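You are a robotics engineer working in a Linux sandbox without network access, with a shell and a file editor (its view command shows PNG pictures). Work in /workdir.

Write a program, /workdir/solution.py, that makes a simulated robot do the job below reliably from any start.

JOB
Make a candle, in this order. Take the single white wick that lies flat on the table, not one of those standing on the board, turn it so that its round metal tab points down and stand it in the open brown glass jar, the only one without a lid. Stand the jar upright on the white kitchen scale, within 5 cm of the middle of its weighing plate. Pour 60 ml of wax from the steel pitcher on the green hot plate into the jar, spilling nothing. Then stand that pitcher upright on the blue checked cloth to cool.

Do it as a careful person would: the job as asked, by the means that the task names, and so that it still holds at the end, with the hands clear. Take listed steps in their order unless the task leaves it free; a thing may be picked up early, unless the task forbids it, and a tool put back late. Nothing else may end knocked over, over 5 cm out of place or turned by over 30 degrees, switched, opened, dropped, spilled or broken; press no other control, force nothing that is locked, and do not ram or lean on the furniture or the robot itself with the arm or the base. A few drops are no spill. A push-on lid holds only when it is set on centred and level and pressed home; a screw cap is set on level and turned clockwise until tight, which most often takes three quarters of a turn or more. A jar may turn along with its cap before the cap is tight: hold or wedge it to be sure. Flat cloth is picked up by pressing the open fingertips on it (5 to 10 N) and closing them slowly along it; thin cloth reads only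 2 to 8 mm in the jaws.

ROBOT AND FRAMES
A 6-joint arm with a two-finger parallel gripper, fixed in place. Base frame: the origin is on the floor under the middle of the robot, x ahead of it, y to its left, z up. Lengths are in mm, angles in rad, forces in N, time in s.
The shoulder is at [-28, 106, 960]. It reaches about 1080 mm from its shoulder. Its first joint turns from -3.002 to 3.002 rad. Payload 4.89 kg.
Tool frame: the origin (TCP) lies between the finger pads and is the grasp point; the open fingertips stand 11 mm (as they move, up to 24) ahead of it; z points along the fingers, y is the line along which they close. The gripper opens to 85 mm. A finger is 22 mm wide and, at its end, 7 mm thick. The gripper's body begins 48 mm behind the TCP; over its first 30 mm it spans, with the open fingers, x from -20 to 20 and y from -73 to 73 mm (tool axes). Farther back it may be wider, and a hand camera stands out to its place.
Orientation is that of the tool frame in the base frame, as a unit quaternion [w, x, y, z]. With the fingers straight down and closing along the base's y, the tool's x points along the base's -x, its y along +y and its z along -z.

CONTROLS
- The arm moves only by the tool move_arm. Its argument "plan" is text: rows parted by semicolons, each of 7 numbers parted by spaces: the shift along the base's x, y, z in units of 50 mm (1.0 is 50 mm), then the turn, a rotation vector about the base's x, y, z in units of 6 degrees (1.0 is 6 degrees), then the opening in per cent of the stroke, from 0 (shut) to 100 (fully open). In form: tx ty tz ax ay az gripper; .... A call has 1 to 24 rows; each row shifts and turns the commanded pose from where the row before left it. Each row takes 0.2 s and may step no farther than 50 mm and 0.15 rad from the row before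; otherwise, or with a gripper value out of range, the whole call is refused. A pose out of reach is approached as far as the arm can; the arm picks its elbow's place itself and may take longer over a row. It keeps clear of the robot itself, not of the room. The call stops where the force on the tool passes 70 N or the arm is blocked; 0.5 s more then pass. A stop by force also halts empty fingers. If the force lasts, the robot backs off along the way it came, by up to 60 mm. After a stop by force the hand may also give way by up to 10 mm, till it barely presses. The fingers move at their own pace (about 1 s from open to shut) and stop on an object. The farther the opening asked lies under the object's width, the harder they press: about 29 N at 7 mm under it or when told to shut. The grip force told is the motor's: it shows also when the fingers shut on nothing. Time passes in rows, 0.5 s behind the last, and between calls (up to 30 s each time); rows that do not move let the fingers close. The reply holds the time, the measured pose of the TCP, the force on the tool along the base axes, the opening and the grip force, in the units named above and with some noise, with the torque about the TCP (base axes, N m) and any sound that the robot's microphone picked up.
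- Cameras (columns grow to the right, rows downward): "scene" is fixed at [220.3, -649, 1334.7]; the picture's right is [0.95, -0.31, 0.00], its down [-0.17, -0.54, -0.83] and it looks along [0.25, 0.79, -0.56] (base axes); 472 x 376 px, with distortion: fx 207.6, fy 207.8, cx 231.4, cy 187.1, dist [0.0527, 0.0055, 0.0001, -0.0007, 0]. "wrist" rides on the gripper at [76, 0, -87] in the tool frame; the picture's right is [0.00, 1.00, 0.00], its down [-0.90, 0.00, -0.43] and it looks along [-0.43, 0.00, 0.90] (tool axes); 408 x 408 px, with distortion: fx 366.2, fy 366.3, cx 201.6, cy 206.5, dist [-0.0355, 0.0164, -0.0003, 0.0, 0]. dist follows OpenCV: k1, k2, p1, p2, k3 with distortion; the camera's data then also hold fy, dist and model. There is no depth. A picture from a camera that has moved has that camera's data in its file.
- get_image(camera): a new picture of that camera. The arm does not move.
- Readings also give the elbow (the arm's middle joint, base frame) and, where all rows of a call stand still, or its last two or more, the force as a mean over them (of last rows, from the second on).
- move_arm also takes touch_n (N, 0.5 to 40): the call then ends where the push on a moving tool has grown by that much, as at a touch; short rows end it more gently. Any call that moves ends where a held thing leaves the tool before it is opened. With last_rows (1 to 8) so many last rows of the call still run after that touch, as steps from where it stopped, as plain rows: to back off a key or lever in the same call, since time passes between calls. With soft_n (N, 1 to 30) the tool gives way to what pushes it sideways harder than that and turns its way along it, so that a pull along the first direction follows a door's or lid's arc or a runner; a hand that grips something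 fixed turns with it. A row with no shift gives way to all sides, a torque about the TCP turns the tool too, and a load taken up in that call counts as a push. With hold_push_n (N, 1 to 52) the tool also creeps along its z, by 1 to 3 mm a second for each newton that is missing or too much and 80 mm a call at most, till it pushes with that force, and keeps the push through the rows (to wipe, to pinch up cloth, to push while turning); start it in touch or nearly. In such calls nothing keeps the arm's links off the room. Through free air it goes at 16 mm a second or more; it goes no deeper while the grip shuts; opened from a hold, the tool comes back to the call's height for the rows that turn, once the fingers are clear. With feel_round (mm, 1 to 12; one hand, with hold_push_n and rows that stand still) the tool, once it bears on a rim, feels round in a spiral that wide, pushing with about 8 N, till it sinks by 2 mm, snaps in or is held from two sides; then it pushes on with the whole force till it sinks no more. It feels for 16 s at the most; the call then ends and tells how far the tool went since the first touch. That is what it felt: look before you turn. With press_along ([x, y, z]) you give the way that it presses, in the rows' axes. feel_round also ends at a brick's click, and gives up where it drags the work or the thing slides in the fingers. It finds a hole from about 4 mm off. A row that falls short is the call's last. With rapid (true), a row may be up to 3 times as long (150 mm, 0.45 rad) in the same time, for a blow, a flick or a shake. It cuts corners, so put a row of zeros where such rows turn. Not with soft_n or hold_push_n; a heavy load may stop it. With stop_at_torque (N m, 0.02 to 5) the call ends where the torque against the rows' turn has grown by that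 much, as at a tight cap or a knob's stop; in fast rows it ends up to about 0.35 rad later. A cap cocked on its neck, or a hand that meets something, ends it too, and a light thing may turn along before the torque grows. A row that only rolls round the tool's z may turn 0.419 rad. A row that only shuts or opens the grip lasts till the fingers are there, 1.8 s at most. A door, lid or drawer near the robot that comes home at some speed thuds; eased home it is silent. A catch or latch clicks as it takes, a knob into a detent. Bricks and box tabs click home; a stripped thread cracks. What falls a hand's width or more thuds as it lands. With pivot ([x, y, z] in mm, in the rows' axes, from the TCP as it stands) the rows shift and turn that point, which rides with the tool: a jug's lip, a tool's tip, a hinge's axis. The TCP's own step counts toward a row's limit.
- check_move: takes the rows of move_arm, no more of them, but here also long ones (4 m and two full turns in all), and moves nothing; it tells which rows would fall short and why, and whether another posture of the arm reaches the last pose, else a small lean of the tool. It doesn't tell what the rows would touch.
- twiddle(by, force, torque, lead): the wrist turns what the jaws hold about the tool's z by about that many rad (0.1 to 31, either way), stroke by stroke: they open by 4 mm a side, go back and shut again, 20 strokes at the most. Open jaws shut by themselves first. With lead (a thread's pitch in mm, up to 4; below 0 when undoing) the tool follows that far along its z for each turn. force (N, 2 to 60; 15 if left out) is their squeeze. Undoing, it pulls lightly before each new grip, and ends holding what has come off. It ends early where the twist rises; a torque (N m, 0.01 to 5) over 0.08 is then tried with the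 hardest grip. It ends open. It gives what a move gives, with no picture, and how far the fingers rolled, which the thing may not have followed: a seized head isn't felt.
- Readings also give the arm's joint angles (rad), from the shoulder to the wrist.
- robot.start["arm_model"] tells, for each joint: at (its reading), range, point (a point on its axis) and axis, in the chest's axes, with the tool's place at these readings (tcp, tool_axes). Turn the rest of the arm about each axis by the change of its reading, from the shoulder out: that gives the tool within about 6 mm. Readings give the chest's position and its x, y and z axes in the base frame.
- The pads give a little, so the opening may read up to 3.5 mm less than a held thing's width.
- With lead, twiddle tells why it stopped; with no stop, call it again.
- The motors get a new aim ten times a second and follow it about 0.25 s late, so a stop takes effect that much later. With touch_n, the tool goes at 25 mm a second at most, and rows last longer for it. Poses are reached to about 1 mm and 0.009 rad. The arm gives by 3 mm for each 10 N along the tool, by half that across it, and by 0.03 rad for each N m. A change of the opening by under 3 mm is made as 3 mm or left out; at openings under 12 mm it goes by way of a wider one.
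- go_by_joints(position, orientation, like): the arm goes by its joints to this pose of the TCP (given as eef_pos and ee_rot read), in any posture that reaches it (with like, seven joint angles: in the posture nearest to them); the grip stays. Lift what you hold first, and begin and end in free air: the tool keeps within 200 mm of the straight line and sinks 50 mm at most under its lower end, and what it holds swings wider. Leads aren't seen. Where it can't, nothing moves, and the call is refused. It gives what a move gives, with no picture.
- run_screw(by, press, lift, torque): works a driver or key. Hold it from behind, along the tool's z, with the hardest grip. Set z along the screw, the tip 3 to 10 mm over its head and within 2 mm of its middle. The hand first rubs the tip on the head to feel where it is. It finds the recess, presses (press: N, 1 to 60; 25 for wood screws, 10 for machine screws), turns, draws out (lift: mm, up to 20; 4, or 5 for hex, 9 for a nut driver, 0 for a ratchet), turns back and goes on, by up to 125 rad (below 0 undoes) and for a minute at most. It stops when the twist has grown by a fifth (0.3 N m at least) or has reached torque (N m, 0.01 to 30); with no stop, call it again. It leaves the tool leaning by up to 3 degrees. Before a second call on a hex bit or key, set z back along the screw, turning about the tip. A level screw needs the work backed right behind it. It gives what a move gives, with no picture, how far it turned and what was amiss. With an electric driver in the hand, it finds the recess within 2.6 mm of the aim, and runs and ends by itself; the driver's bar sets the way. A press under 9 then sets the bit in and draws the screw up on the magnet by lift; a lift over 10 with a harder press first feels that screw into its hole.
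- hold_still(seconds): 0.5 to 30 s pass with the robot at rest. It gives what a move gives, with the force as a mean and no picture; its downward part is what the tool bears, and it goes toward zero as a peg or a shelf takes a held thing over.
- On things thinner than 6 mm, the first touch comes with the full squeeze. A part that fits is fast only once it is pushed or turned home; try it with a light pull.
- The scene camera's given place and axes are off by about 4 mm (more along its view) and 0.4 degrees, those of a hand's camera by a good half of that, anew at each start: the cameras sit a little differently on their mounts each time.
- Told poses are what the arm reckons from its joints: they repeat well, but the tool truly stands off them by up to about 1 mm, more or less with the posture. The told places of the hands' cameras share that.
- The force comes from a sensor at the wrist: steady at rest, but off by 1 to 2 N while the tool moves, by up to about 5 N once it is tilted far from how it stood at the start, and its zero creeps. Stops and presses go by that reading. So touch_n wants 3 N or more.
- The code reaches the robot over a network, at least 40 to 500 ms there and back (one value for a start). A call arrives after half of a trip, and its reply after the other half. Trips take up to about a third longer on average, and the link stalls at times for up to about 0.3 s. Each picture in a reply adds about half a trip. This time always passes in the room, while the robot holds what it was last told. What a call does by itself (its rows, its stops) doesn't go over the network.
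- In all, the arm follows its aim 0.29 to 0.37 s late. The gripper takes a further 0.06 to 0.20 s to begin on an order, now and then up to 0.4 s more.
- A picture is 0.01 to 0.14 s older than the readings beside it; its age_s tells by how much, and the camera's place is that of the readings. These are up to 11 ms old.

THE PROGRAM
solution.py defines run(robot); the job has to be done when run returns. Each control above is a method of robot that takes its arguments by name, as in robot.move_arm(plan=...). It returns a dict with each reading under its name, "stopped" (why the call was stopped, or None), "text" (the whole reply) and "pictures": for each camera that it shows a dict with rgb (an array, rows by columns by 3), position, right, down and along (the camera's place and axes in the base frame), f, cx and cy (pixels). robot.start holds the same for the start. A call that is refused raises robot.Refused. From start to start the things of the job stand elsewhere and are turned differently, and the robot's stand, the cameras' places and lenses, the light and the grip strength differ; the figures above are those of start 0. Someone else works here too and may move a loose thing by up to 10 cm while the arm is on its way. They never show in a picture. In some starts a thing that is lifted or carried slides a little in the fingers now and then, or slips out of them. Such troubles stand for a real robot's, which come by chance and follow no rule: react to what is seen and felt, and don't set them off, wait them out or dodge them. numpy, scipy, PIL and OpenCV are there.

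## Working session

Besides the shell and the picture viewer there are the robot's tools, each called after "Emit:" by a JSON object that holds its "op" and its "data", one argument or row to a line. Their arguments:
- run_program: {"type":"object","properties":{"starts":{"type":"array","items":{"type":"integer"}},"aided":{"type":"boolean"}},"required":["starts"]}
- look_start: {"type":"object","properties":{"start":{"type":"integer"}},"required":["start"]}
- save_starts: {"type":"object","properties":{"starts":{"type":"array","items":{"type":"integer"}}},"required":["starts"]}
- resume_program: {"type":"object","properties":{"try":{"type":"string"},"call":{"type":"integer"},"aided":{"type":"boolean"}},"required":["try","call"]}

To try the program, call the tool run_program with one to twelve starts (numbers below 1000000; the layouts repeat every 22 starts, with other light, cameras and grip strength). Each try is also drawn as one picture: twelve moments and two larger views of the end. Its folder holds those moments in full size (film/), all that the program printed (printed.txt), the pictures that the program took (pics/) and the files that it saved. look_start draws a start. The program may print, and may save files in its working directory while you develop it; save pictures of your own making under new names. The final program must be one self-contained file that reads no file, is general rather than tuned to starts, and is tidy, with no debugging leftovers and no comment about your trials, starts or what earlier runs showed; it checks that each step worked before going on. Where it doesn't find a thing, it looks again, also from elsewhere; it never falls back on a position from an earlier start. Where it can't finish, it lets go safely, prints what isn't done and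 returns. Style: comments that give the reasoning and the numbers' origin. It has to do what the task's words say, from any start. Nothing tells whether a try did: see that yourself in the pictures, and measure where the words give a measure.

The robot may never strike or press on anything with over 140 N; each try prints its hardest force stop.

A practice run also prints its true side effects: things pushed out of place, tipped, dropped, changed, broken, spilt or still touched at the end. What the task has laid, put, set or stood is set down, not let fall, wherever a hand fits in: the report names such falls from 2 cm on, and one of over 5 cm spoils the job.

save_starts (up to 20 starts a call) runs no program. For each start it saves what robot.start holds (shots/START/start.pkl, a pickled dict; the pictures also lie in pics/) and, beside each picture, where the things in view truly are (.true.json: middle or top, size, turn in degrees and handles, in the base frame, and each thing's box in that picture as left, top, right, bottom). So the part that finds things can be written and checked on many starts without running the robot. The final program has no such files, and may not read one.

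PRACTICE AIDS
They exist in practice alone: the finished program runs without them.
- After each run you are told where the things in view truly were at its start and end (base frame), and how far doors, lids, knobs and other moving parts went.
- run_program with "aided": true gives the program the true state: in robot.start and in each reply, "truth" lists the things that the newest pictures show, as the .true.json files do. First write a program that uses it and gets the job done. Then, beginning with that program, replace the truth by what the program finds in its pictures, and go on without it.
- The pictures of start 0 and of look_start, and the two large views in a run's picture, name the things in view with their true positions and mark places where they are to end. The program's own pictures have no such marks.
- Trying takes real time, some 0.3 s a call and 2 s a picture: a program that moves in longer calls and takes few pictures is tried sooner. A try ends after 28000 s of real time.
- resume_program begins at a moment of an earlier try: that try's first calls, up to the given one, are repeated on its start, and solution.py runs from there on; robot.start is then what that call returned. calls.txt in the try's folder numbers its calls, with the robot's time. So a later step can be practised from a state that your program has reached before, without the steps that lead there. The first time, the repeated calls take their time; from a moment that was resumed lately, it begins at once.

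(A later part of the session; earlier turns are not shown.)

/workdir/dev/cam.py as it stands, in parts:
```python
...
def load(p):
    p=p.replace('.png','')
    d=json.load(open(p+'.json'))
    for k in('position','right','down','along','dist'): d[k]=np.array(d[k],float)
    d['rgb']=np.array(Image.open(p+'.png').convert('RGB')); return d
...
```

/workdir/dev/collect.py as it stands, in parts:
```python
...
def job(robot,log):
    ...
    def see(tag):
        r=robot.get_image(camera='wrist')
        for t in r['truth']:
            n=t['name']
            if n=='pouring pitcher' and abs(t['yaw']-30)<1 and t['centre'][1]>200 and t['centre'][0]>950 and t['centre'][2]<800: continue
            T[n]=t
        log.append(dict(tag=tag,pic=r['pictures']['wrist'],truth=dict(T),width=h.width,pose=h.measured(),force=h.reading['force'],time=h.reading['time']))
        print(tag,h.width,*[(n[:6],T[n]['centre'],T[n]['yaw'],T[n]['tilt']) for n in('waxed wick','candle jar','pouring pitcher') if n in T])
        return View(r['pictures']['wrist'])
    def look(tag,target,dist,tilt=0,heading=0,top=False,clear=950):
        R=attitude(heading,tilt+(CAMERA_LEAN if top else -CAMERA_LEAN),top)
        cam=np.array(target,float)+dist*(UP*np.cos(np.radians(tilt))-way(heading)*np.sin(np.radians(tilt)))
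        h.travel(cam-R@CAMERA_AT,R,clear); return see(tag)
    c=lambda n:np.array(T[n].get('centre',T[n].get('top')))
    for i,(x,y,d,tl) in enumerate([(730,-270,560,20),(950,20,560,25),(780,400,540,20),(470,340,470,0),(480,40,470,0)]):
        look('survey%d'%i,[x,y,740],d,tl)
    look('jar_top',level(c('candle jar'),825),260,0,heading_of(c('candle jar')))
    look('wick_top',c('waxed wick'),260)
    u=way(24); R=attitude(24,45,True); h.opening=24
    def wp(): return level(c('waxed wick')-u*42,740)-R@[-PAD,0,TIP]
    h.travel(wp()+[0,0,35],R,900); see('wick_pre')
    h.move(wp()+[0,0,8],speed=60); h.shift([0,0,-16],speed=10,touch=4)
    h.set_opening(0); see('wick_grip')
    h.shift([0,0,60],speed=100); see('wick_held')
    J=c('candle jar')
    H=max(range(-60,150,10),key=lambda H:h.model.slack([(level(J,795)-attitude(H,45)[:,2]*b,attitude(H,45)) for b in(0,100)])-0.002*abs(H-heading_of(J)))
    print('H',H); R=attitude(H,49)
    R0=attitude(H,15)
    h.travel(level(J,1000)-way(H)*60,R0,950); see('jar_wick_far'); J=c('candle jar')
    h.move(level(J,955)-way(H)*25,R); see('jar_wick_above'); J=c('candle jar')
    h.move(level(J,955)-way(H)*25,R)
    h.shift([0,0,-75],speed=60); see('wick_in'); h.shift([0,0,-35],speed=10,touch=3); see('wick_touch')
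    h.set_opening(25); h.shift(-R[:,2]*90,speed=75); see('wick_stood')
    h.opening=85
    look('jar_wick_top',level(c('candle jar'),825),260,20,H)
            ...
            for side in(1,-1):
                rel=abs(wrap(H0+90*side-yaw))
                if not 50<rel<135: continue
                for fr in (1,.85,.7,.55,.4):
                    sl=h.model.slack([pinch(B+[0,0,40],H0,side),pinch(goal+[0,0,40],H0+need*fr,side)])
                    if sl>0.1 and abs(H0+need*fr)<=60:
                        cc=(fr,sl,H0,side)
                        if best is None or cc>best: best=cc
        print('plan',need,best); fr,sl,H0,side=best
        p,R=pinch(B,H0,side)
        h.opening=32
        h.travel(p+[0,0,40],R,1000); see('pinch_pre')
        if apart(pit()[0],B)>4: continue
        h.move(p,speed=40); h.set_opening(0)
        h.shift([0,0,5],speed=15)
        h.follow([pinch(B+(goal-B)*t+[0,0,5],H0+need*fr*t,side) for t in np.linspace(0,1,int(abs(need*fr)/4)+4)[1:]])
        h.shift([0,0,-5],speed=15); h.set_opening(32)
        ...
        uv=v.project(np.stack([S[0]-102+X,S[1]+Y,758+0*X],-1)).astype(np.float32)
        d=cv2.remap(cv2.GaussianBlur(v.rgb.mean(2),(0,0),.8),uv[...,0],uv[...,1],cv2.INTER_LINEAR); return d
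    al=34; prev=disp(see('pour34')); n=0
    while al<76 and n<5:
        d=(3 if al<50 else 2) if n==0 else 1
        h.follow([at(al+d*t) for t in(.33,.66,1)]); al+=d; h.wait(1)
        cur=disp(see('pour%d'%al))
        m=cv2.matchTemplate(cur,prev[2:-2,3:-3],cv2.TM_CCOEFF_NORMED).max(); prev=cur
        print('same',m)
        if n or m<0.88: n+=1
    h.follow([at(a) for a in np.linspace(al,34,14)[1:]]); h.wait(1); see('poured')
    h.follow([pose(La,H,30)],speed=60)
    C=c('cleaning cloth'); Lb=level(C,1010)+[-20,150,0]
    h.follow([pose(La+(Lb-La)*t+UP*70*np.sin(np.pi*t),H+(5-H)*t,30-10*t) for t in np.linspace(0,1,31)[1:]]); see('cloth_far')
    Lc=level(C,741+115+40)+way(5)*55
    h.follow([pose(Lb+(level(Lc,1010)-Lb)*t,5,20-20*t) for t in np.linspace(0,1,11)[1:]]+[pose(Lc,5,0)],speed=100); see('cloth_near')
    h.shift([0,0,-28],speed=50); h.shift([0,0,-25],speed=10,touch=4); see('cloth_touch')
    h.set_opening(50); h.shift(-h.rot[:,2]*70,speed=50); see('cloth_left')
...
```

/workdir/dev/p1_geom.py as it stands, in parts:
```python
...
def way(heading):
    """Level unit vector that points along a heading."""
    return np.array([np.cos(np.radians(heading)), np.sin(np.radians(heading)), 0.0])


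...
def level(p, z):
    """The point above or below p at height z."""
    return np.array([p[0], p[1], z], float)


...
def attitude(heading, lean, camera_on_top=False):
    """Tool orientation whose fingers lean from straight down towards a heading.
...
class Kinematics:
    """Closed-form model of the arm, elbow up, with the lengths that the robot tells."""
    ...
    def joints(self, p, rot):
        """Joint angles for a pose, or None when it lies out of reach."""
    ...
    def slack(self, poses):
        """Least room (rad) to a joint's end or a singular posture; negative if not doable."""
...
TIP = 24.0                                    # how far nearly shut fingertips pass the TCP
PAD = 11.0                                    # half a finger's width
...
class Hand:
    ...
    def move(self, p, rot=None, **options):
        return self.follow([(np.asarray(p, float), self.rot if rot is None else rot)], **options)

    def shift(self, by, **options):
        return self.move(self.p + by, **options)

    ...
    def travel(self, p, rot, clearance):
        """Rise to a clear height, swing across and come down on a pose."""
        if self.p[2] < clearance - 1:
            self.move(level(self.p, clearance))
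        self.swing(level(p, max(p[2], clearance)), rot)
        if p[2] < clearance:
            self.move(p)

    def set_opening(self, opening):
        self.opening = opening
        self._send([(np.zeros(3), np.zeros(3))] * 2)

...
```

Emit:
{"op": "run_program", "data": {
  "starts": [1,5],
  "aided": true
}}

```text
start 1: the program crashed; ended at 29 s after 17 calls; force stops 0; side effects: none; picture: runs/012_start1/film.png
truly, at the start (base frame, mm): waxed wick middle [445.0, 56.0, 745.0], turned -90.0 degrees; candle jar middle [344.0, 396.0, 783.0], turned -168.0 degrees; kitchen scale pan top [728.0, 440.0, 758.0], turned -90.0 degrees; pouring pitcher middle [984.0, 16.0, 871.0], turned -179.0 degrees; cleaning cloth middle [650.0, -287.0, 741.0], its own corners [[515.0, -165.0, 741.0], [529.0, -421.0, 741.0], [784.0, -410.0, 741.0], [773.0, -151.0, 742.0]], 100% lying open; teaspoon middle [610.0, -70.0, 747.0], turned -80.0 degrees; petal bowl middle [720.0, -60.0, 768.0], turned -90.0 degrees; soy wax block middle [678.0, 122.0, 751.0], turned -84.0 degrees; soy wax block middle [728.0, 122.0, 751.0], turned -90.0 degrees; soy wax block middle [675.0, 180.0, 751.0], turned -82.0 degrees
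truly, at the end (base frame, mm): waxed wick middle [445.0, 56.0, 745.0], turned -90.0 degrees; candle jar middle [344.0, 396.0, 783.0], turned -168.0 degrees; kitchen scale pan top [728.0, 440.0, 758.0], turned -90.0 degrees; pouring pitcher middle [984.0, 16.0, 871.0], turned -179.0 degrees; cleaning cloth middle [650.0, -287.0, 741.0], its own corners [[515.0, -165.0, 741.0], [529.0, -421.0, 741.0], [784.0, -410.0, 741.0], [773.0, -151.0, 742.0]], 100% lying open; teaspoon middle [610.0, -70.0, 747.0], turned -80.0 degrees; soy wax block middle [678.0, 122.0, 751.0], turned -84.0 degrees; soy wax block middle [675.0, 180.0, 751.0], turned -82.0 degrees; petal bowl middle [720.0, -60.0, 768.0], turned -90.0 degrees; wax tray middle [700.0, 180.0, 749.0], turned -87.0 degrees; soy wax block middle [672.0, 238.0, 751.0], turned -93.0 degrees; soy wax block middle [728.0, 122.0, 751.0], turned -90.0 degrees; soy wax block middle [725.0, 180.0, 751.0], turned -88.0 degrees; soy wax block middle [722.0, 238.0, 751.0], turned -86.0 degrees
truly, parts that move: heat dial turns from 0 (shut) to 150 (open) degrees: 0 at the start, 0 to 0 on the way, 0 at the end; kitchen scale tare button slides from 0 (shut) to 2 (open) mm: -0 at the start, -0 to -0 on the way, -0 at the end
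survey0 85.2 ('waxed ', [445.0, 56.0, 745.0], -90.0, 94) ('candle', [344.0, 396.0, 783.0], -168.0, 0) ('pourin', [984.0, 16.0, 871.0], -179.0, 0)
survey1 85.2 ('waxed ', [445.0, 56.0, 745.0], -90.0, 94) ('candle', [344.0, 396.0, 783.0], -168.0, 0) ('pourin', [984.0, 16.0, 871.0], -179.0, 0)
survey2 85.2 ('waxed ', [445.0, 56.0, 745.0], -90.0, 94) ('candle', [344.0, 396.0, 783.0], -168.0, 0) ('pourin', [984.0, 16.0, 871.0], -179.0, 0)
survey3 85.2 ('waxed ', [445.0, 56.0, 745.0], -90.0, 94) ('candle', [344.0, 396.0, 783.0], -168.0, 0) ('pourin', [984.0, 16.0, 871.0], -179.0, 0)
survey4 85.2 ('waxed ', [445.0, 56.0, 745.0], -90.0, 94) ('candle', [344.0, 396.0, 783.0], -168.0, 0) ('pourin', [984.0, 16.0, 871.0], -179.0, 0)
jar_top 85.2 ('waxed ', [445.0, 56.0, 745.0], -90.0, 94) ('candle', [344.0, 396.0, 783.0], -168.0, 0) ('pourin', [984.0, 16.0, 871.0], -179.0, 0)
wick_top 85.2 ('waxed ', [445.0, 56.0, 745.0], -90.0, 94) ('candle', [344.0, 396.0, 783.0], -168.0, 0) ('pourin', [984.0, 16.0, 871.0], -179.0, 0)
Traceback (most recent call last):
  File "solution.py", line 260, in run
    try: job(robot,log)
         ~~~^^^^^^^^^^^
  File "solution.py", line 284, in job
    h.travel(wp()+[0,0,35],R,900); see('wick_pre')
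    ~~~~~~~~^^^^^^^^^^^^^^^^^^^^^
  File "solution.py", line 213, in travel
    self.swing(level(p, max(p[2], clearance)), rot)
    ~~~~~~~~~~^^^^^^^^^^^^^^^^^^^^^^^^^^^^^^^^^^^^^
  File "solution.py", line 207, in swing
    self.follow([(level(at, max(at[2], floor)), r) for at, r in path], speed=240, turn_speed=42)
    ~~~~~~~~~~~^^^^^^^^^^^^^^^^^^^^^^^^^^^^^^^^^^^^^^^^^^^^^^^^^^^^^^^^^^^^^^^^^^^^^^^^^^^^^^^^^
  File "solution.py", line 188, in follow
    raise Halted(stopped or "a pose was out of reach")
<run_path>.Halted: a pose was out of reach

start 5: the program crashed; ended at 32 s after 17 calls; force stops 0; side effects: none; picture: runs/012_start5/film.png
truly, at the start (base frame, mm): waxed wick middle [445.0, 6.0, 745.0], turned -90.0 degrees; candle jar middle [365.0, 284.0, 783.0], turned 152.0 degrees; kitchen scale pan top [728.0, 390.0, 758.0], turned -90.0 degrees; pouring pitcher middle [990.0, -14.0, 871.0], turned 16.0 degrees; cleaning cloth middle [650.0, -337.0, 741.0], its own corners [[515.0, -215.0, 741.0], [529.0, -471.0, 741.0], [784.0, -460.0, 741.0], [773.0, -201.0, 742.0]], 100% lying open; soy wax block middle [678.0, 72.0, 751.0], turned -84.0 degrees; soy wax block middle [675.0, 130.0, 751.0], turned -82.0 degrees; teaspoon middle [610.0, -120.0, 747.0], turned -80.0 degrees; soy wax block middle [728.0, 72.0, 751.0], turned -90.0 degrees; petal bowl middle [720.0, -110.0, 768.0], turned -90.0 degrees; wax tray middle [700.0, 130.0, 749.0], turned -87.0 degrees; soy wax block middle [725.0, 130.0, 751.0], turned -88.0 degrees; soy wax block middle [672.0, 188.0, 751.0], turned -93.0 degrees; soy wax block middle [722.0, 188.0, 751.0], turned -86.0 degrees; heat dial middle [844.0, 10.0, 771.0], turned to 0.0 degrees (shut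 0.0, open 150.0)
truly, at the end (base frame, mm): waxed wick middle [445.0, 6.0, 745.0], turned -90.0 degrees; kitchen scale pan top [728.0, 390.0, 758.0], turned -90.0 degrees; pouring pitcher middle [990.0, -14.0, 871.0], turned 16.0 degrees; cleaning cloth middle [650.0, -337.0, 741.0], its own corners [[515.0, -215.0, 741.0], [529.0, -471.0, 741.0], [784.0, -460.0, 741.0], [773.0, -201.0, 742.0]], 100% lying open; teaspoon middle [610.0, -120.0, 747.0], turned -80.0 degrees; soy wax block middle [678.0, 72.0, 751.0], turned -84.0 degrees; soy wax block middle [675.0, 130.0, 751.0], turned -82.0 degrees; petal bowl middle [720.0, -110.0, 768.0], turned -90.0 degrees; wax tray middle [700.0, 130.0, 749.0], turned -87.0 degrees; soy wax block middle [672.0, 188.0, 751.0], turned -93.0 degrees; soy wax block middle [728.0, 72.0, 751.0], turned -90.0 degrees; soy wax block middle [725.0, 130.0, 751.0], turned -88.0 degrees; soy wax block middle [722.0, 188.0, 751.0], turned -86.0 degrees
truly, parts that move: heat dial turns from 0 (shut) to 150 (open) degrees: 0 at the start, 0 to 0 on the way, 0 at the end; spray bottle trigger turns from 0 (shut) to 20 (open) degrees: -0 at the start, -0 to -0 on the way, -0 at the end; kitchen scale tare button slides from 0 (shut) to 2 (open) mm: -0 at the start, -0 to -0 on the way, -0 at the end
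survey0 85.1 ('waxed ', [445.0, 6.0, 745.0], -90.0, 94) ('candle', [365.0, 284.0, 783.0], 152.0, 0) ('pourin', [990.0, -14.0, 871.0], 16.0, 0)
survey1 85.1 ('waxed ', [445.0, 6.0, 745.0], -90.0, 94) ('candle', [365.0, 284.0, 783.0], 152.0, 0) ('pourin', [990.0, -14.0, 871.0], 16.0, 0)
survey2 85.1 ('waxed ', [445.0, 6.0, 745.0], -90.0, 94) ('candle', [365.0, 284.0, 783.0], 152.0, 0) ('pourin', [990.0, -14.0, 871.0], 16.0, 0)
survey3 85.1 ('waxed ', [445.0, 6.0, 745.0], -90.0, 94) ('candle', [365.0, 284.0, 783.0], 152.0, 0) ('pourin', [990.0, -14.0, 871.0], 16.0, 0)
survey4 85.1 ('waxed ', [445.0, 6.0, 745.0], -90.0, 94) ('candle', [365.0, 284.0, 783.0], 152.0, 0) ('pourin', [990.0, -14.0, 871.0], 16.0, 0)
jar_top 85.1 ('waxed ', [445.0, 6.0, 745.0], -90.0, 94) ('candle', [365.0, 284.0, 783.0], 152.0, 0) ('pourin', [990.0, -14.0, 871.0], 16.0, 0)
wick_top 85.1 ('waxed ', [445.0, 6.0, 745.0], -90.0, 94) ('candle', [365.0, 284.0, 783.0], 152.0, 0) ('pourin', [990.0, -14.0, 871.0], 16.0, 0)
Traceback (most recent call last):
  File "solution.py", line 260, in run
    try: job(robot,log)
         ~~~^^^^^^^^^^^
  File "solution.py", line 284, in job
    h.travel(wp()+[0,0,35],R,900); see('wick_pre')
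    ~~~~~~~~^^^^^^^^^^^^^^^^^^^^^
  File "solution.py", line 213, in travel
    self.swing(level(p, max(p[2], clearance)), rot)
    ~~~~~~~~~~^^^^^^^^^^^^^^^^^^^^^^^^^^^^^^^^^^^^^
  File "solution.py", line 207, in swing
    self.follow([(level(at, max(at[2], floor)), r) for at, r in path], speed=240, turn_speed=42)
    ~~~~~~~~~~~^^^^^^^^^^^^^^^^^^^^^^^^^^^^^^^^^^^^^^^^^^^^^^^^^^^^^^^^^^^^^^^^^^^^^^^^^^^^^^^^^
  File "solution.py", line 188, in follow
    raise Halted(stopped or "a pose was out of reach")
<run_path>.Halted: a pose was out of reach
```

```bash
cd /workdir; cat > dev/m3.py <<'E'
import pickle
exec(open('dev/p1_geom.py').read())
K=Kinematics(pickle.load(open('shots/0/start.pkl','rb')))
for W in[(445,6),(445,56),(445,106),(495,6),(545,106),(400,6),(360,6),(360,106)]:
    o=[]
    for lean in(20,25,30,35,40,45):
        R=attitude(24,lean,True);p=level(np.array([*W,0])-way(24)*42,740)-R@[-PAD,0,TIP]
        q=K.joints(p,R);o.append('%d:%.2f'%(lean,K.slack([(p,R),(p+[0,0,130],R)])))
    print(W,o,np.round(q,2) if q is not None else q)
for J in[(344,396),(365,284),(434,240),(616,84),(622,293),(350,200)]:
  for lean in(49,64,70):
    o=[]
    for H in range(-90,181,30):
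        R=attitude(H,lean);p=level(J,858)-way(H)*25
        o.append('%d:%.2f'%(H,K.slack([(p,R),(p+[0,0,100],R),(p-R[:,2]*90,R)])))
    print(J,lean,*o)
E
python3 dev/m3.py
```

```text
(445, 6) ['20:0.07', '25:0.01', '30:-0.04', '35:-0.09', '40:-0.13', '45:-0.17'] [-1.17  1.14  3.04  4.16  0.79  1.55]
(445, 56) ['20:0.06', '25:-0.00', '30:-0.06', '35:-0.11', '40:-0.16', '45:-0.19'] [-1.    1.72  3.05  4.93  0.8   1.79]
(445, 106) ['20:0.08', '25:0.02', '30:-0.04', '35:-0.08', '40:-0.12', '45:-0.13'] [-0.74  1.67  2.99 -1.23  0.87  2.13]
(495, 6) ['20:0.21', '25:0.16', '30:0.11', '35:0.07', '40:0.03', '45:0.00'] [-0.92  0.82  2.86  3.9   0.81  1.89]
(545, 106) ['20:0.35', '25:0.30', '30:0.25', '35:0.21', '40:0.18', '45:0.14'] [-0.44  0.85  2.7   4.12  1.01  2.46]
(400, 6) ['20:-0.07', '25:-0.13', '30:-0.19', '35:-1.00', '40:-1.00', '45:-1.00'] None
(360, 6) ['20:-0.19', '25:-1.00', '30:-1.00', '35:-0.19', '40:-0.29', '45:-1.00'] None
(360, 106) ['20:-0.20', '25:-1.00', '30:-1.00', '35:-1.00', '40:-1.00', '45:-1.00'] None
(344, 396) 49 -90:0.32 -60:0.61 -30:0.47 0:0.44 30:0.11 60:-0.04 90:0.25 120:0.52 150:0.46 180:0.20
(344, 396) 64 -90:0.18 -60:0.42 -30:0.22 0:0.26 30:0.09 60:-1.00 90:0.18 120:0.34 150:0.26 180:0.09
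(344, 396) 70 -90:0.12 -60:0.31 -30:0.13 0:0.15 30:-0.06 60:-1.90 90:0.10 120:0.29 150:0.18 180:0.05
(365, 284) 49 -90:0.43 -60:0.54 -30:0.44 0:0.16 30:-0.20 60:-0.07 90:0.22 120:0.55 150:0.29 180:0.08
(365, 284) 64 -90:0.24 -60:0.37 -30:0.20 0:0.15 30:-1.00 60:-0.16 90:0.21 120:0.31 150:0.15 180:0.01
(365, 284) 70 -90:0.17 -60:0.31 -30:0.10 0:0.19 30:-1.00 60:-0.16 90:0.23 120:0.22 150:0.09 180:-0.01
(434, 240) 49 -90:0.54 -60:0.49 -30:0.41 0:0.10 30:-0.16 60:0.08 90:0.39 120:0.49 150:0.24 180:0.02
(434, 240) 64 -90:0.33 -60:0.27 -30:0.21 0:0.09 30:-1.00 60:0.00 90:0.33 120:0.28 150:0.12 180:-0.02
(434, 240) 70 -90:0.23 -60:0.20 -30:0.10 0:0.07 30:-1.00 60:-0.01 90:0.27 120:0.20 150:0.07 180:-0.04
(616, 84) 49 -90:0.51 -60:0.47 -30:0.44 0:0.20 30:0.25 60:0.47 90:0.58 120:0.37 150:0.10 180:-0.05
(616, 84) 64 -90:0.30 -60:0.20 -30:0.43 0:0.13 30:0.12 60:0.21 90:0.42 120:0.20 150:0.03 180:-1.00
(616, 84) 70 -90:0.23 -60:0.10 -30:0.46 0:-0.04 30:0.12 60:0.11 90:0.34 120:0.14 150:0.01 180:-1.00
(622, 293) 49 -90:0.62 -60:0.47 -30:0.54 0:0.52 30:0.38 60:0.53 90:0.47 120:0.62 150:0.30 180:-1.00
(622, 293) 64 -90:0.42 -60:0.22 -30:0.28 0:0.49 30:0.30 60:0.25 90:0.23 120:0.40 150:0.16 180:-1.00
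(622, 293) 70 -90:0.31 -60:0.13 -30:0.18 0:0.49 30:0.28 60:0.14 90:0.14 120:0.29 150:-1.00 180:-1.00
(350, 200) 49 -90:0.50 -60:0.51 -30:0.21 0:-0.08 30:-1.00 60:-0.10 90:0.21 120:0.37 150:0.17 180:-0.01
(350, 200) 64 -90:0.29 -60:0.32 -30:0.22 0:-0.16 30:-1.00 60:-0.11 90:0.24 120:0.19 150:0.07 180:-0.04
(350, 200) 70 -90:0.20 -60:0.25 -30:0.11 0:-0.05 30:-1.00 60:-0.12 90:0.19 120:0.12 150:0.04 180:-0.05
```

```bash
cd /workdir; python3 - <<'E'
s=open('dev/collect.py').read()
old=s[s.index("    u=way(24); R=attitude(24,45,True)"):s.index("    h.travel(wp()+[0,0,35],R,900)")]
new='''    def tipgrip(P,H,lean):
        R=attitude(H,lean,True); return level(P,740)-R@[-PAD if lean else 0,0,TIP],R
    def ok(P,H,lean):
        p,R=tipgrip(P,H,lean); return h.model.slack([(p,R),(p+[0,0,140],R)])
    W=c('waxed wick'); psi=24; h.opening=24
    if ok(W-way(psi)*42,psi,42)<0.06:
        d=min((d for d in range(-120,121,10) if ok(W-way(psi+d)*42,psi+d,42)>0.15),key=abs)
        fl=max((0,180),key=lambda f:min(ok(W,psi+f+d*t,0) for t in np.linspace(0,1,9)))
        print('turn wick',d,fl)
        p,R=tipgrip(W,psi+fl,0); h.travel(p+[0,0,40],R,900); see('wick_pre0')
        W=c('waxed wick'); p,R=tipgrip(W,psi+fl,0); h.move(p+[0,0,40])
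        h.move(p+[0,0,8],speed=60); h.shift([0,0,-16],speed=10,touch=4); h.shift([0,0,.5]); h.set_opening(0); h.shift([0,0,5],speed=25)
        h.move(h.p,attitude(psi+fl+d,0,True)); h.shift([0,0,-5],speed=15); h.set_opening(24); h.shift([0,0,60]); psi+=d
        h.opening=85; look('wick_top',c('waxed wick'),260); h.opening=24
    u=way(psi); R=attitude(psi,42,True)
    def wp(): return tipgrip(c('waxed wick')-u*42,psi,42)[0]
'''
s=s.replace(old,new).replace("R=attitude(H,49)","R=attitude(H,52)")
s=s.replace("        print(tag,h.width,*[(n[:6],T[n]['centre'],T[n]['yaw'],T[n]['tilt']) for n in('waxed wick','candle jar','pouring pitcher') if n in T])\n","")
s=s.replace("        print('same',m)\n","").replace("print('plan',need,best); ","").replace("print('H',H); ","")
open('dev/collect.py','w').write(s)
E
cat dev/p1_geom.py dev/p2_view.py dev/collect.py > solution.py
cat > dev/show.py <<'E'
import pickle,sys,numpy as np
for d in sys.argv[1:]:
    log=pickle.load(open(d+'/data.pkl','rb'));prev={};print('==',d)
    for e in log:
        o=[]
        for n in('waxed wick','candle jar','pouring pitcher','kitchen scale pan','cleaning cloth'):
            t=e['truth'].get(n)
            if not t: continue
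            v=(*[int(x) for x in t.get('centre',t.get('top'))],t.get('yaw'),t.get('tilt'))
            if prev.get(n)!=v and n in prev:o.append(n.split()[1]+str(v))
            prev[n]=v
        if o:print(e['tag'],e['width'],*o)
E
```

```text
(no output)
```

Emit:
{"op": "run_program", "data": {
  "starts": [1,5],
  "aided": true
}}

```text
start 1: the program crashed; ended at 170 s after 96 calls; force stops 0; side effects: pitcher is still touched; picture: runs/013_start1/film.png
truly, at the start (base frame, mm): waxed wick middle [445.0, 56.0, 745.0], turned -90.0 degrees; candle jar middle [344.0, 396.0, 783.0], turned -168.0 degrees; kitchen scale pan top [728.0, 440.0, 758.0], turned -90.0 degrees; pouring pitcher middle [984.0, 16.0, 871.0], turned -179.0 degrees; cleaning cloth middle [650.0, -287.0, 741.0], its own corners [[515.0, -165.0, 741.0], [529.0, -421.0, 741.0], [784.0, -410.0, 741.0], [773.0, -151.0, 742.0]], 100% lying open; teaspoon middle [610.0, -70.0, 747.0], turned -80.0 degrees; petal bowl middle [720.0, -60.0, 768.0], turned -90.0 degrees; soy wax block middle [678.0, 122.0, 751.0], turned -84.0 degrees; soy wax block middle [728.0, 122.0, 751.0], turned -90.0 degrees; soy wax block middle [675.0, 180.0, 751.0], turned -82.0 degrees
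truly, at the end (base frame, mm): candle jar middle [733.0, 432.0, 801.0], turned 71.0 degrees; kitchen scale pan top [728.0, 440.0, 758.0], turned -90.0 degrees; pouring pitcher middle [945.0, 38.0, 872.0], turned 69.0 degrees; cleaning cloth middle [650.0, -287.0, 741.0], its own corners [[515.0, -165.0, 741.0], [529.0, -421.0, 741.0], [784.0, -410.0, 741.0], [773.0, -151.0, 742.0]], 100% lying open; hot plate middle [970.0, 60.0, 777.0], turned -90.0 degrees; heat dial middle [844.0, 60.0, 771.0], turned to 0.0 degrees (shut 0.0, open 150.0); soy wax block middle [728.0, 122.0, 751.0], turned -90.0 degrees; petal bowl middle [720.0, -60.0, 768.0], turned -90.0 degrees; soy wax block middle [725.0, 180.0, 751.0], turned -88.0 degrees; pouring pitcher middle [989.0, 288.0, 797.0], turned 30.0 degrees; hot plate cord middle [1056.0, -146.0, 748.0]; soy wax block middle [678.0, 122.0, 751.0], turned -84.0 degrees; wax tray middle [700.0, 180.0, 749.0], turned -87.0 degrees; soy wax block middle [722.0, 238.0, 751.0], turned -86.0 degrees; soy wax block middle [675.0, 180.0, 751.0], turned -82.0 degrees; hot plate plug middle [1088.0, -230.0, 802.0], turned -90.0 degrees
truly, parts that move: heat dial turns from 0 (shut) to 150 (open) degrees: 0 at the start, 0 to 0 on the way, 0 at the end; kitchen scale tare button slides from 0 (shut) to 2 (open) mm: -0 at the start, -0 to -0 on the way, -0 at the end
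turn wick 40 0
Traceback (most recent call last):
  File "solution.py", line 260, in run
    try: job(robot,log)
         ~~~^^^^^^^^^^^
  File "solution.py", line 352, in job
    h.shift([0,0,-5],speed=15); h.set_opening(32)
    ~~~~~~~^^^^^^^^^^^^^^^^^^^
  File "solution.py", line 195, in shift
    return self.move(self.p + by, **options)
           ~~~~~~~~~^^^^^^^^^^^^^^^^^^^^^^^^
  File "solution.py", line 192, in move
    return self.follow([(np.asarray(p, float), self.rot if rot is None else rot)], **options)
           ~~~~~~~~~~~^^^^^^^^^^^^^^^^^^^^^^^^^^^^^^^^^^^^^^^^^^^^^^^^^^^^^^^^^^^^^^^^^^^^^^^
  File "solution.py", line 188, in follow
    raise Halted(stopped or "a pose was out of reach")
<run_path>.Halted: a pose was out of reach

start 5: the program ran to its end; ended at 274 s after 155 calls; force stops 0; side effects: spilled 88 ml or g; something was spilt; picture: runs/013_start5/film.png
truly, at the start (base frame, mm): waxed wick middle [445.0, 6.0, 745.0], turned -90.0 degrees; candle jar middle [365.0, 284.0, 783.0], turned 152.0 degrees; kitchen scale pan top [728.0, 390.0, 758.0], turned -90.0 degrees; pouring pitcher middle [990.0, -14.0, 871.0], turned 16.0 degrees; cleaning cloth middle [650.0, -337.0, 741.0], its own corners [[515.0, -215.0, 741.0], [529.0, -471.0, 741.0], [784.0, -460.0, 741.0], [773.0, -201.0, 742.0]], 100% lying open; soy wax block middle [678.0, 72.0, 751.0], turned -84.0 degrees; soy wax block middle [675.0, 130.0, 751.0], turned -82.0 degrees; teaspoon middle [610.0, -120.0, 747.0], turned -80.0 degrees; soy wax block middle [728.0, 72.0, 751.0], turned -90.0 degrees; petal bowl middle [720.0, -110.0, 768.0], turned -90.0 degrees; wax tray middle [700.0, 130.0, 749.0], turned -87.0 degrees; soy wax block middle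 [725.0, 130.0, 751.0], turned -88.0 degrees; soy wax block middle [672.0, 188.0, 751.0], turned -93.0 degrees; soy wax block middle [722.0, 188.0, 751.0], turned -86.0 degrees; heat dial middle [844.0, 10.0, 771.0], turned to 0.0 degrees (shut 0.0, open 150.0)
truly, at the end (base frame, mm): waxed wick middle [731.0, 382.0, 823.0], turned -157.0 degrees; candle jar middle [732.0, 381.0, 801.0], turned -129.0 degrees; kitchen scale pan top [728.0, 390.0, 758.0], turned -90.0 degrees; pouring pitcher middle [625.0, -339.0, 798.0], turned 5.0 degrees; cleaning cloth middle [671.0, -335.0, 741.0], its own corners [[536.0, -215.0, 741.0], [548.0, -467.0, 741.0], [803.0, -460.0, 741.0], [794.0, -200.0, 742.0]], 100% lying open; kitchen scale tare button middle [624.0, 335.0, 759.0], slid to -0.0 (shut 0.0, open 2.0); kitchen scale middle [710.0, 390.0, 749.0], turned -90.0 degrees; pen middle [711.0, 530.0, 744.0], turned 6.0 degrees; jar lid middle [450.0, 450.0, 747.0], turned -90.0 degrees; pen middle [703.0, 566.0, 744.0], turned 1.0 degrees; soy wax block middle [672.0, 188.0, 751.0], turned -93.0 degrees; soy wax block middle [722.0, 188.0, 751.0], turned -86.0 degrees; pen middle [695.0, 602.0, 744.0], turned -4.0 degrees; soy wax block middle [675.0, 130.0, 751.0], turned -82.0 degrees; wax tray middle [700.0, 130.0, 749.0], turned -87.0 degrees; rubber stamp middle [840.0, 570.0, 779.0], turned -90.0 degrees
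truly, parts that move: heat dial turns from 0 (shut) to 150 (open) degrees: 0 at the start, 0 to 0 on the way, 0 at the end; spray bottle trigger turns from 0 (shut) to 20 (open) degrees: -0 at the start, -0 to -0 on the way, -0 at the end; kitchen scale tare button slides from 0 (shut) to 2 (open) mm: -0 at the start, -0 to -0 on the way, -0 at the end
turn wick 30 0
```

```bash
cd /workdir; python3 dev/show.py runs/013_start1 runs/013_start5; cat > dev/tags.py <<'E'
import pickle,sys,re,numpy as np
from PIL import Image,ImageDraw
# tags.py cols scale regex runs...
cols,sc,rx=int(sys.argv[1]),float(sys.argv[2]),sys.argv[3];ims=[]
for d in sys.argv[4:]:
    for e in pickle.load(open(d+'/data.pkl','rb')):
        if re.fullmatch(rx,e['tag']):
            i=Image.fromarray(e['pic']['rgb']);i=i.resize((int(i.width*sc),int(i.height*sc)),Image.LANCZOS)
            ImageDraw.Draw(i).text((2,2),d[5:]+' '+e['tag'],fill=(255,0,0));ims.append(i)
w,h=ims[0].size;W=Image.new('RGB',(w*min(cols,len(ims)),h*((len(ims)+cols-1)//cols)))
for k,i in enumerate(ims):W.paste(i,(w*(k%cols),h*(k//cols)))
W.save('pics/m.png')
E
python3 dev/tags.py 7 0.65 'handle_held|pour.*|cloth.*|final' runs/013_start5
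```

```text
== runs/013_start1
wick_top 84.8 wick(446, 55, 745, -34.0, 94)
wick_grip 2.4 wick(447, 54, 745, -33.0, 94)
wick_held 2.4 wick(446, 55, 805, -32.0, 94)
jar_wick_far 2.4 wick(398, 350, 948, -80.0, 37)
jar_wick_above 2.4 wick(344, 395, 905, -71.0, 1)
wick_in 2.4 wick(344, 395, 830, -71.0, 1)
wick_touch 2.4 wick(345, 395, 805, -71.0, 1)
wick_stood 24.8 wick(344, 395, 805, -71.0, 0)
jar_grip 68.3 jar(344, 396, 783, -169.0, 0)
jar_held 68.3 wick(344, 395, 840, -71.0, 0) jar(344, 396, 818, -169.0, 0)
jar_over 68.3 wick(677, 441, 840, 169.0, 0) jar(678, 440, 818, 71.0, 0)
jar_down 68.3 wick(733, 433, 823, 169.0, 0) jar(733, 432, 801, 71.0, 0)
== runs/013_start5
wick_top 84.9 wick(445, 6, 745, -60.0, 94)
wick_grip 2.3 wick(444, 7, 745, -170.0, 94)
wick_held 2.3 wick(444, 7, 805, -170.0, 94)
jar_wick_far 2.3 wick(330, 346, 947, 125.0, 37)
jar_wick_above 2.3 wick(365, 285, 906, 124.0, 0)
wick_in 2.3 wick(365, 285, 831, 124.0, 1)
wick_touch 2.3 wick(365, 285, 805, 124.0, 1)
wick_stood 24.8 wick(366, 285, 805, 124.0, 0)
jar_grip 69.2 wick(365, 284, 805, 123.0, 0) jar(364, 283, 783, 152.0, 0)
jar_held 69.2 wick(365, 284, 840, 123.0, 0) jar(364, 283, 817, 152.0, 0)
jar_over 69.2 wick(676, 389, 839, -157.0, 0) jar(676, 389, 817, -129.0, 0)
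jar_down 69.2 wick(731, 382, 823, -157.0, 0) jar(732, 381, 801, -129.0, 0)
pitcher_top 84.9 pitcher(934, -5, 871, 34.0, 0)
handle_held 12.9 pitcher(924, -12, 889, 34.0, 16)
pour_near 12.9 pitcher(684, 201, 903, 75.0, 46)
pour34 12.9 pitcher(699, 258, 861, 75.0, 50)
pour37 12.9 pitcher(699, 258, 865, 75.0, 53)
pour40 12.9 pitcher(699, 258, 869, 75.0, 56)
pour43 12.9 pitcher(700, 259, 874, 75.0, 59)
pour44 12.9 pitcher(700, 259, 875, 75.0, 60)
pour45 12.9 pitcher(700, 260, 876, 75.0, 61)
pour46 12.9 pitcher(700, 260, 878, 75.0, 62)
pour47 12.9 pitcher(700, 260, 879, 75.0, 63)
poured 12.9 pitcher(699, 258, 861, 75.0, 50)
cloth_far 12.9 pitcher(522, -196, 980, 5.0, 36)
cloth_near 12.9 pitcher(614, -340, 831, 5.0, 16)
cloth_touch 12.9 pitcher(626, -339, 798, 5.0, 0) cloth(671, -335, 741, None, None)
cloth_left 50.4 pitcher(625, -339, 798, 5.0, 0)
```

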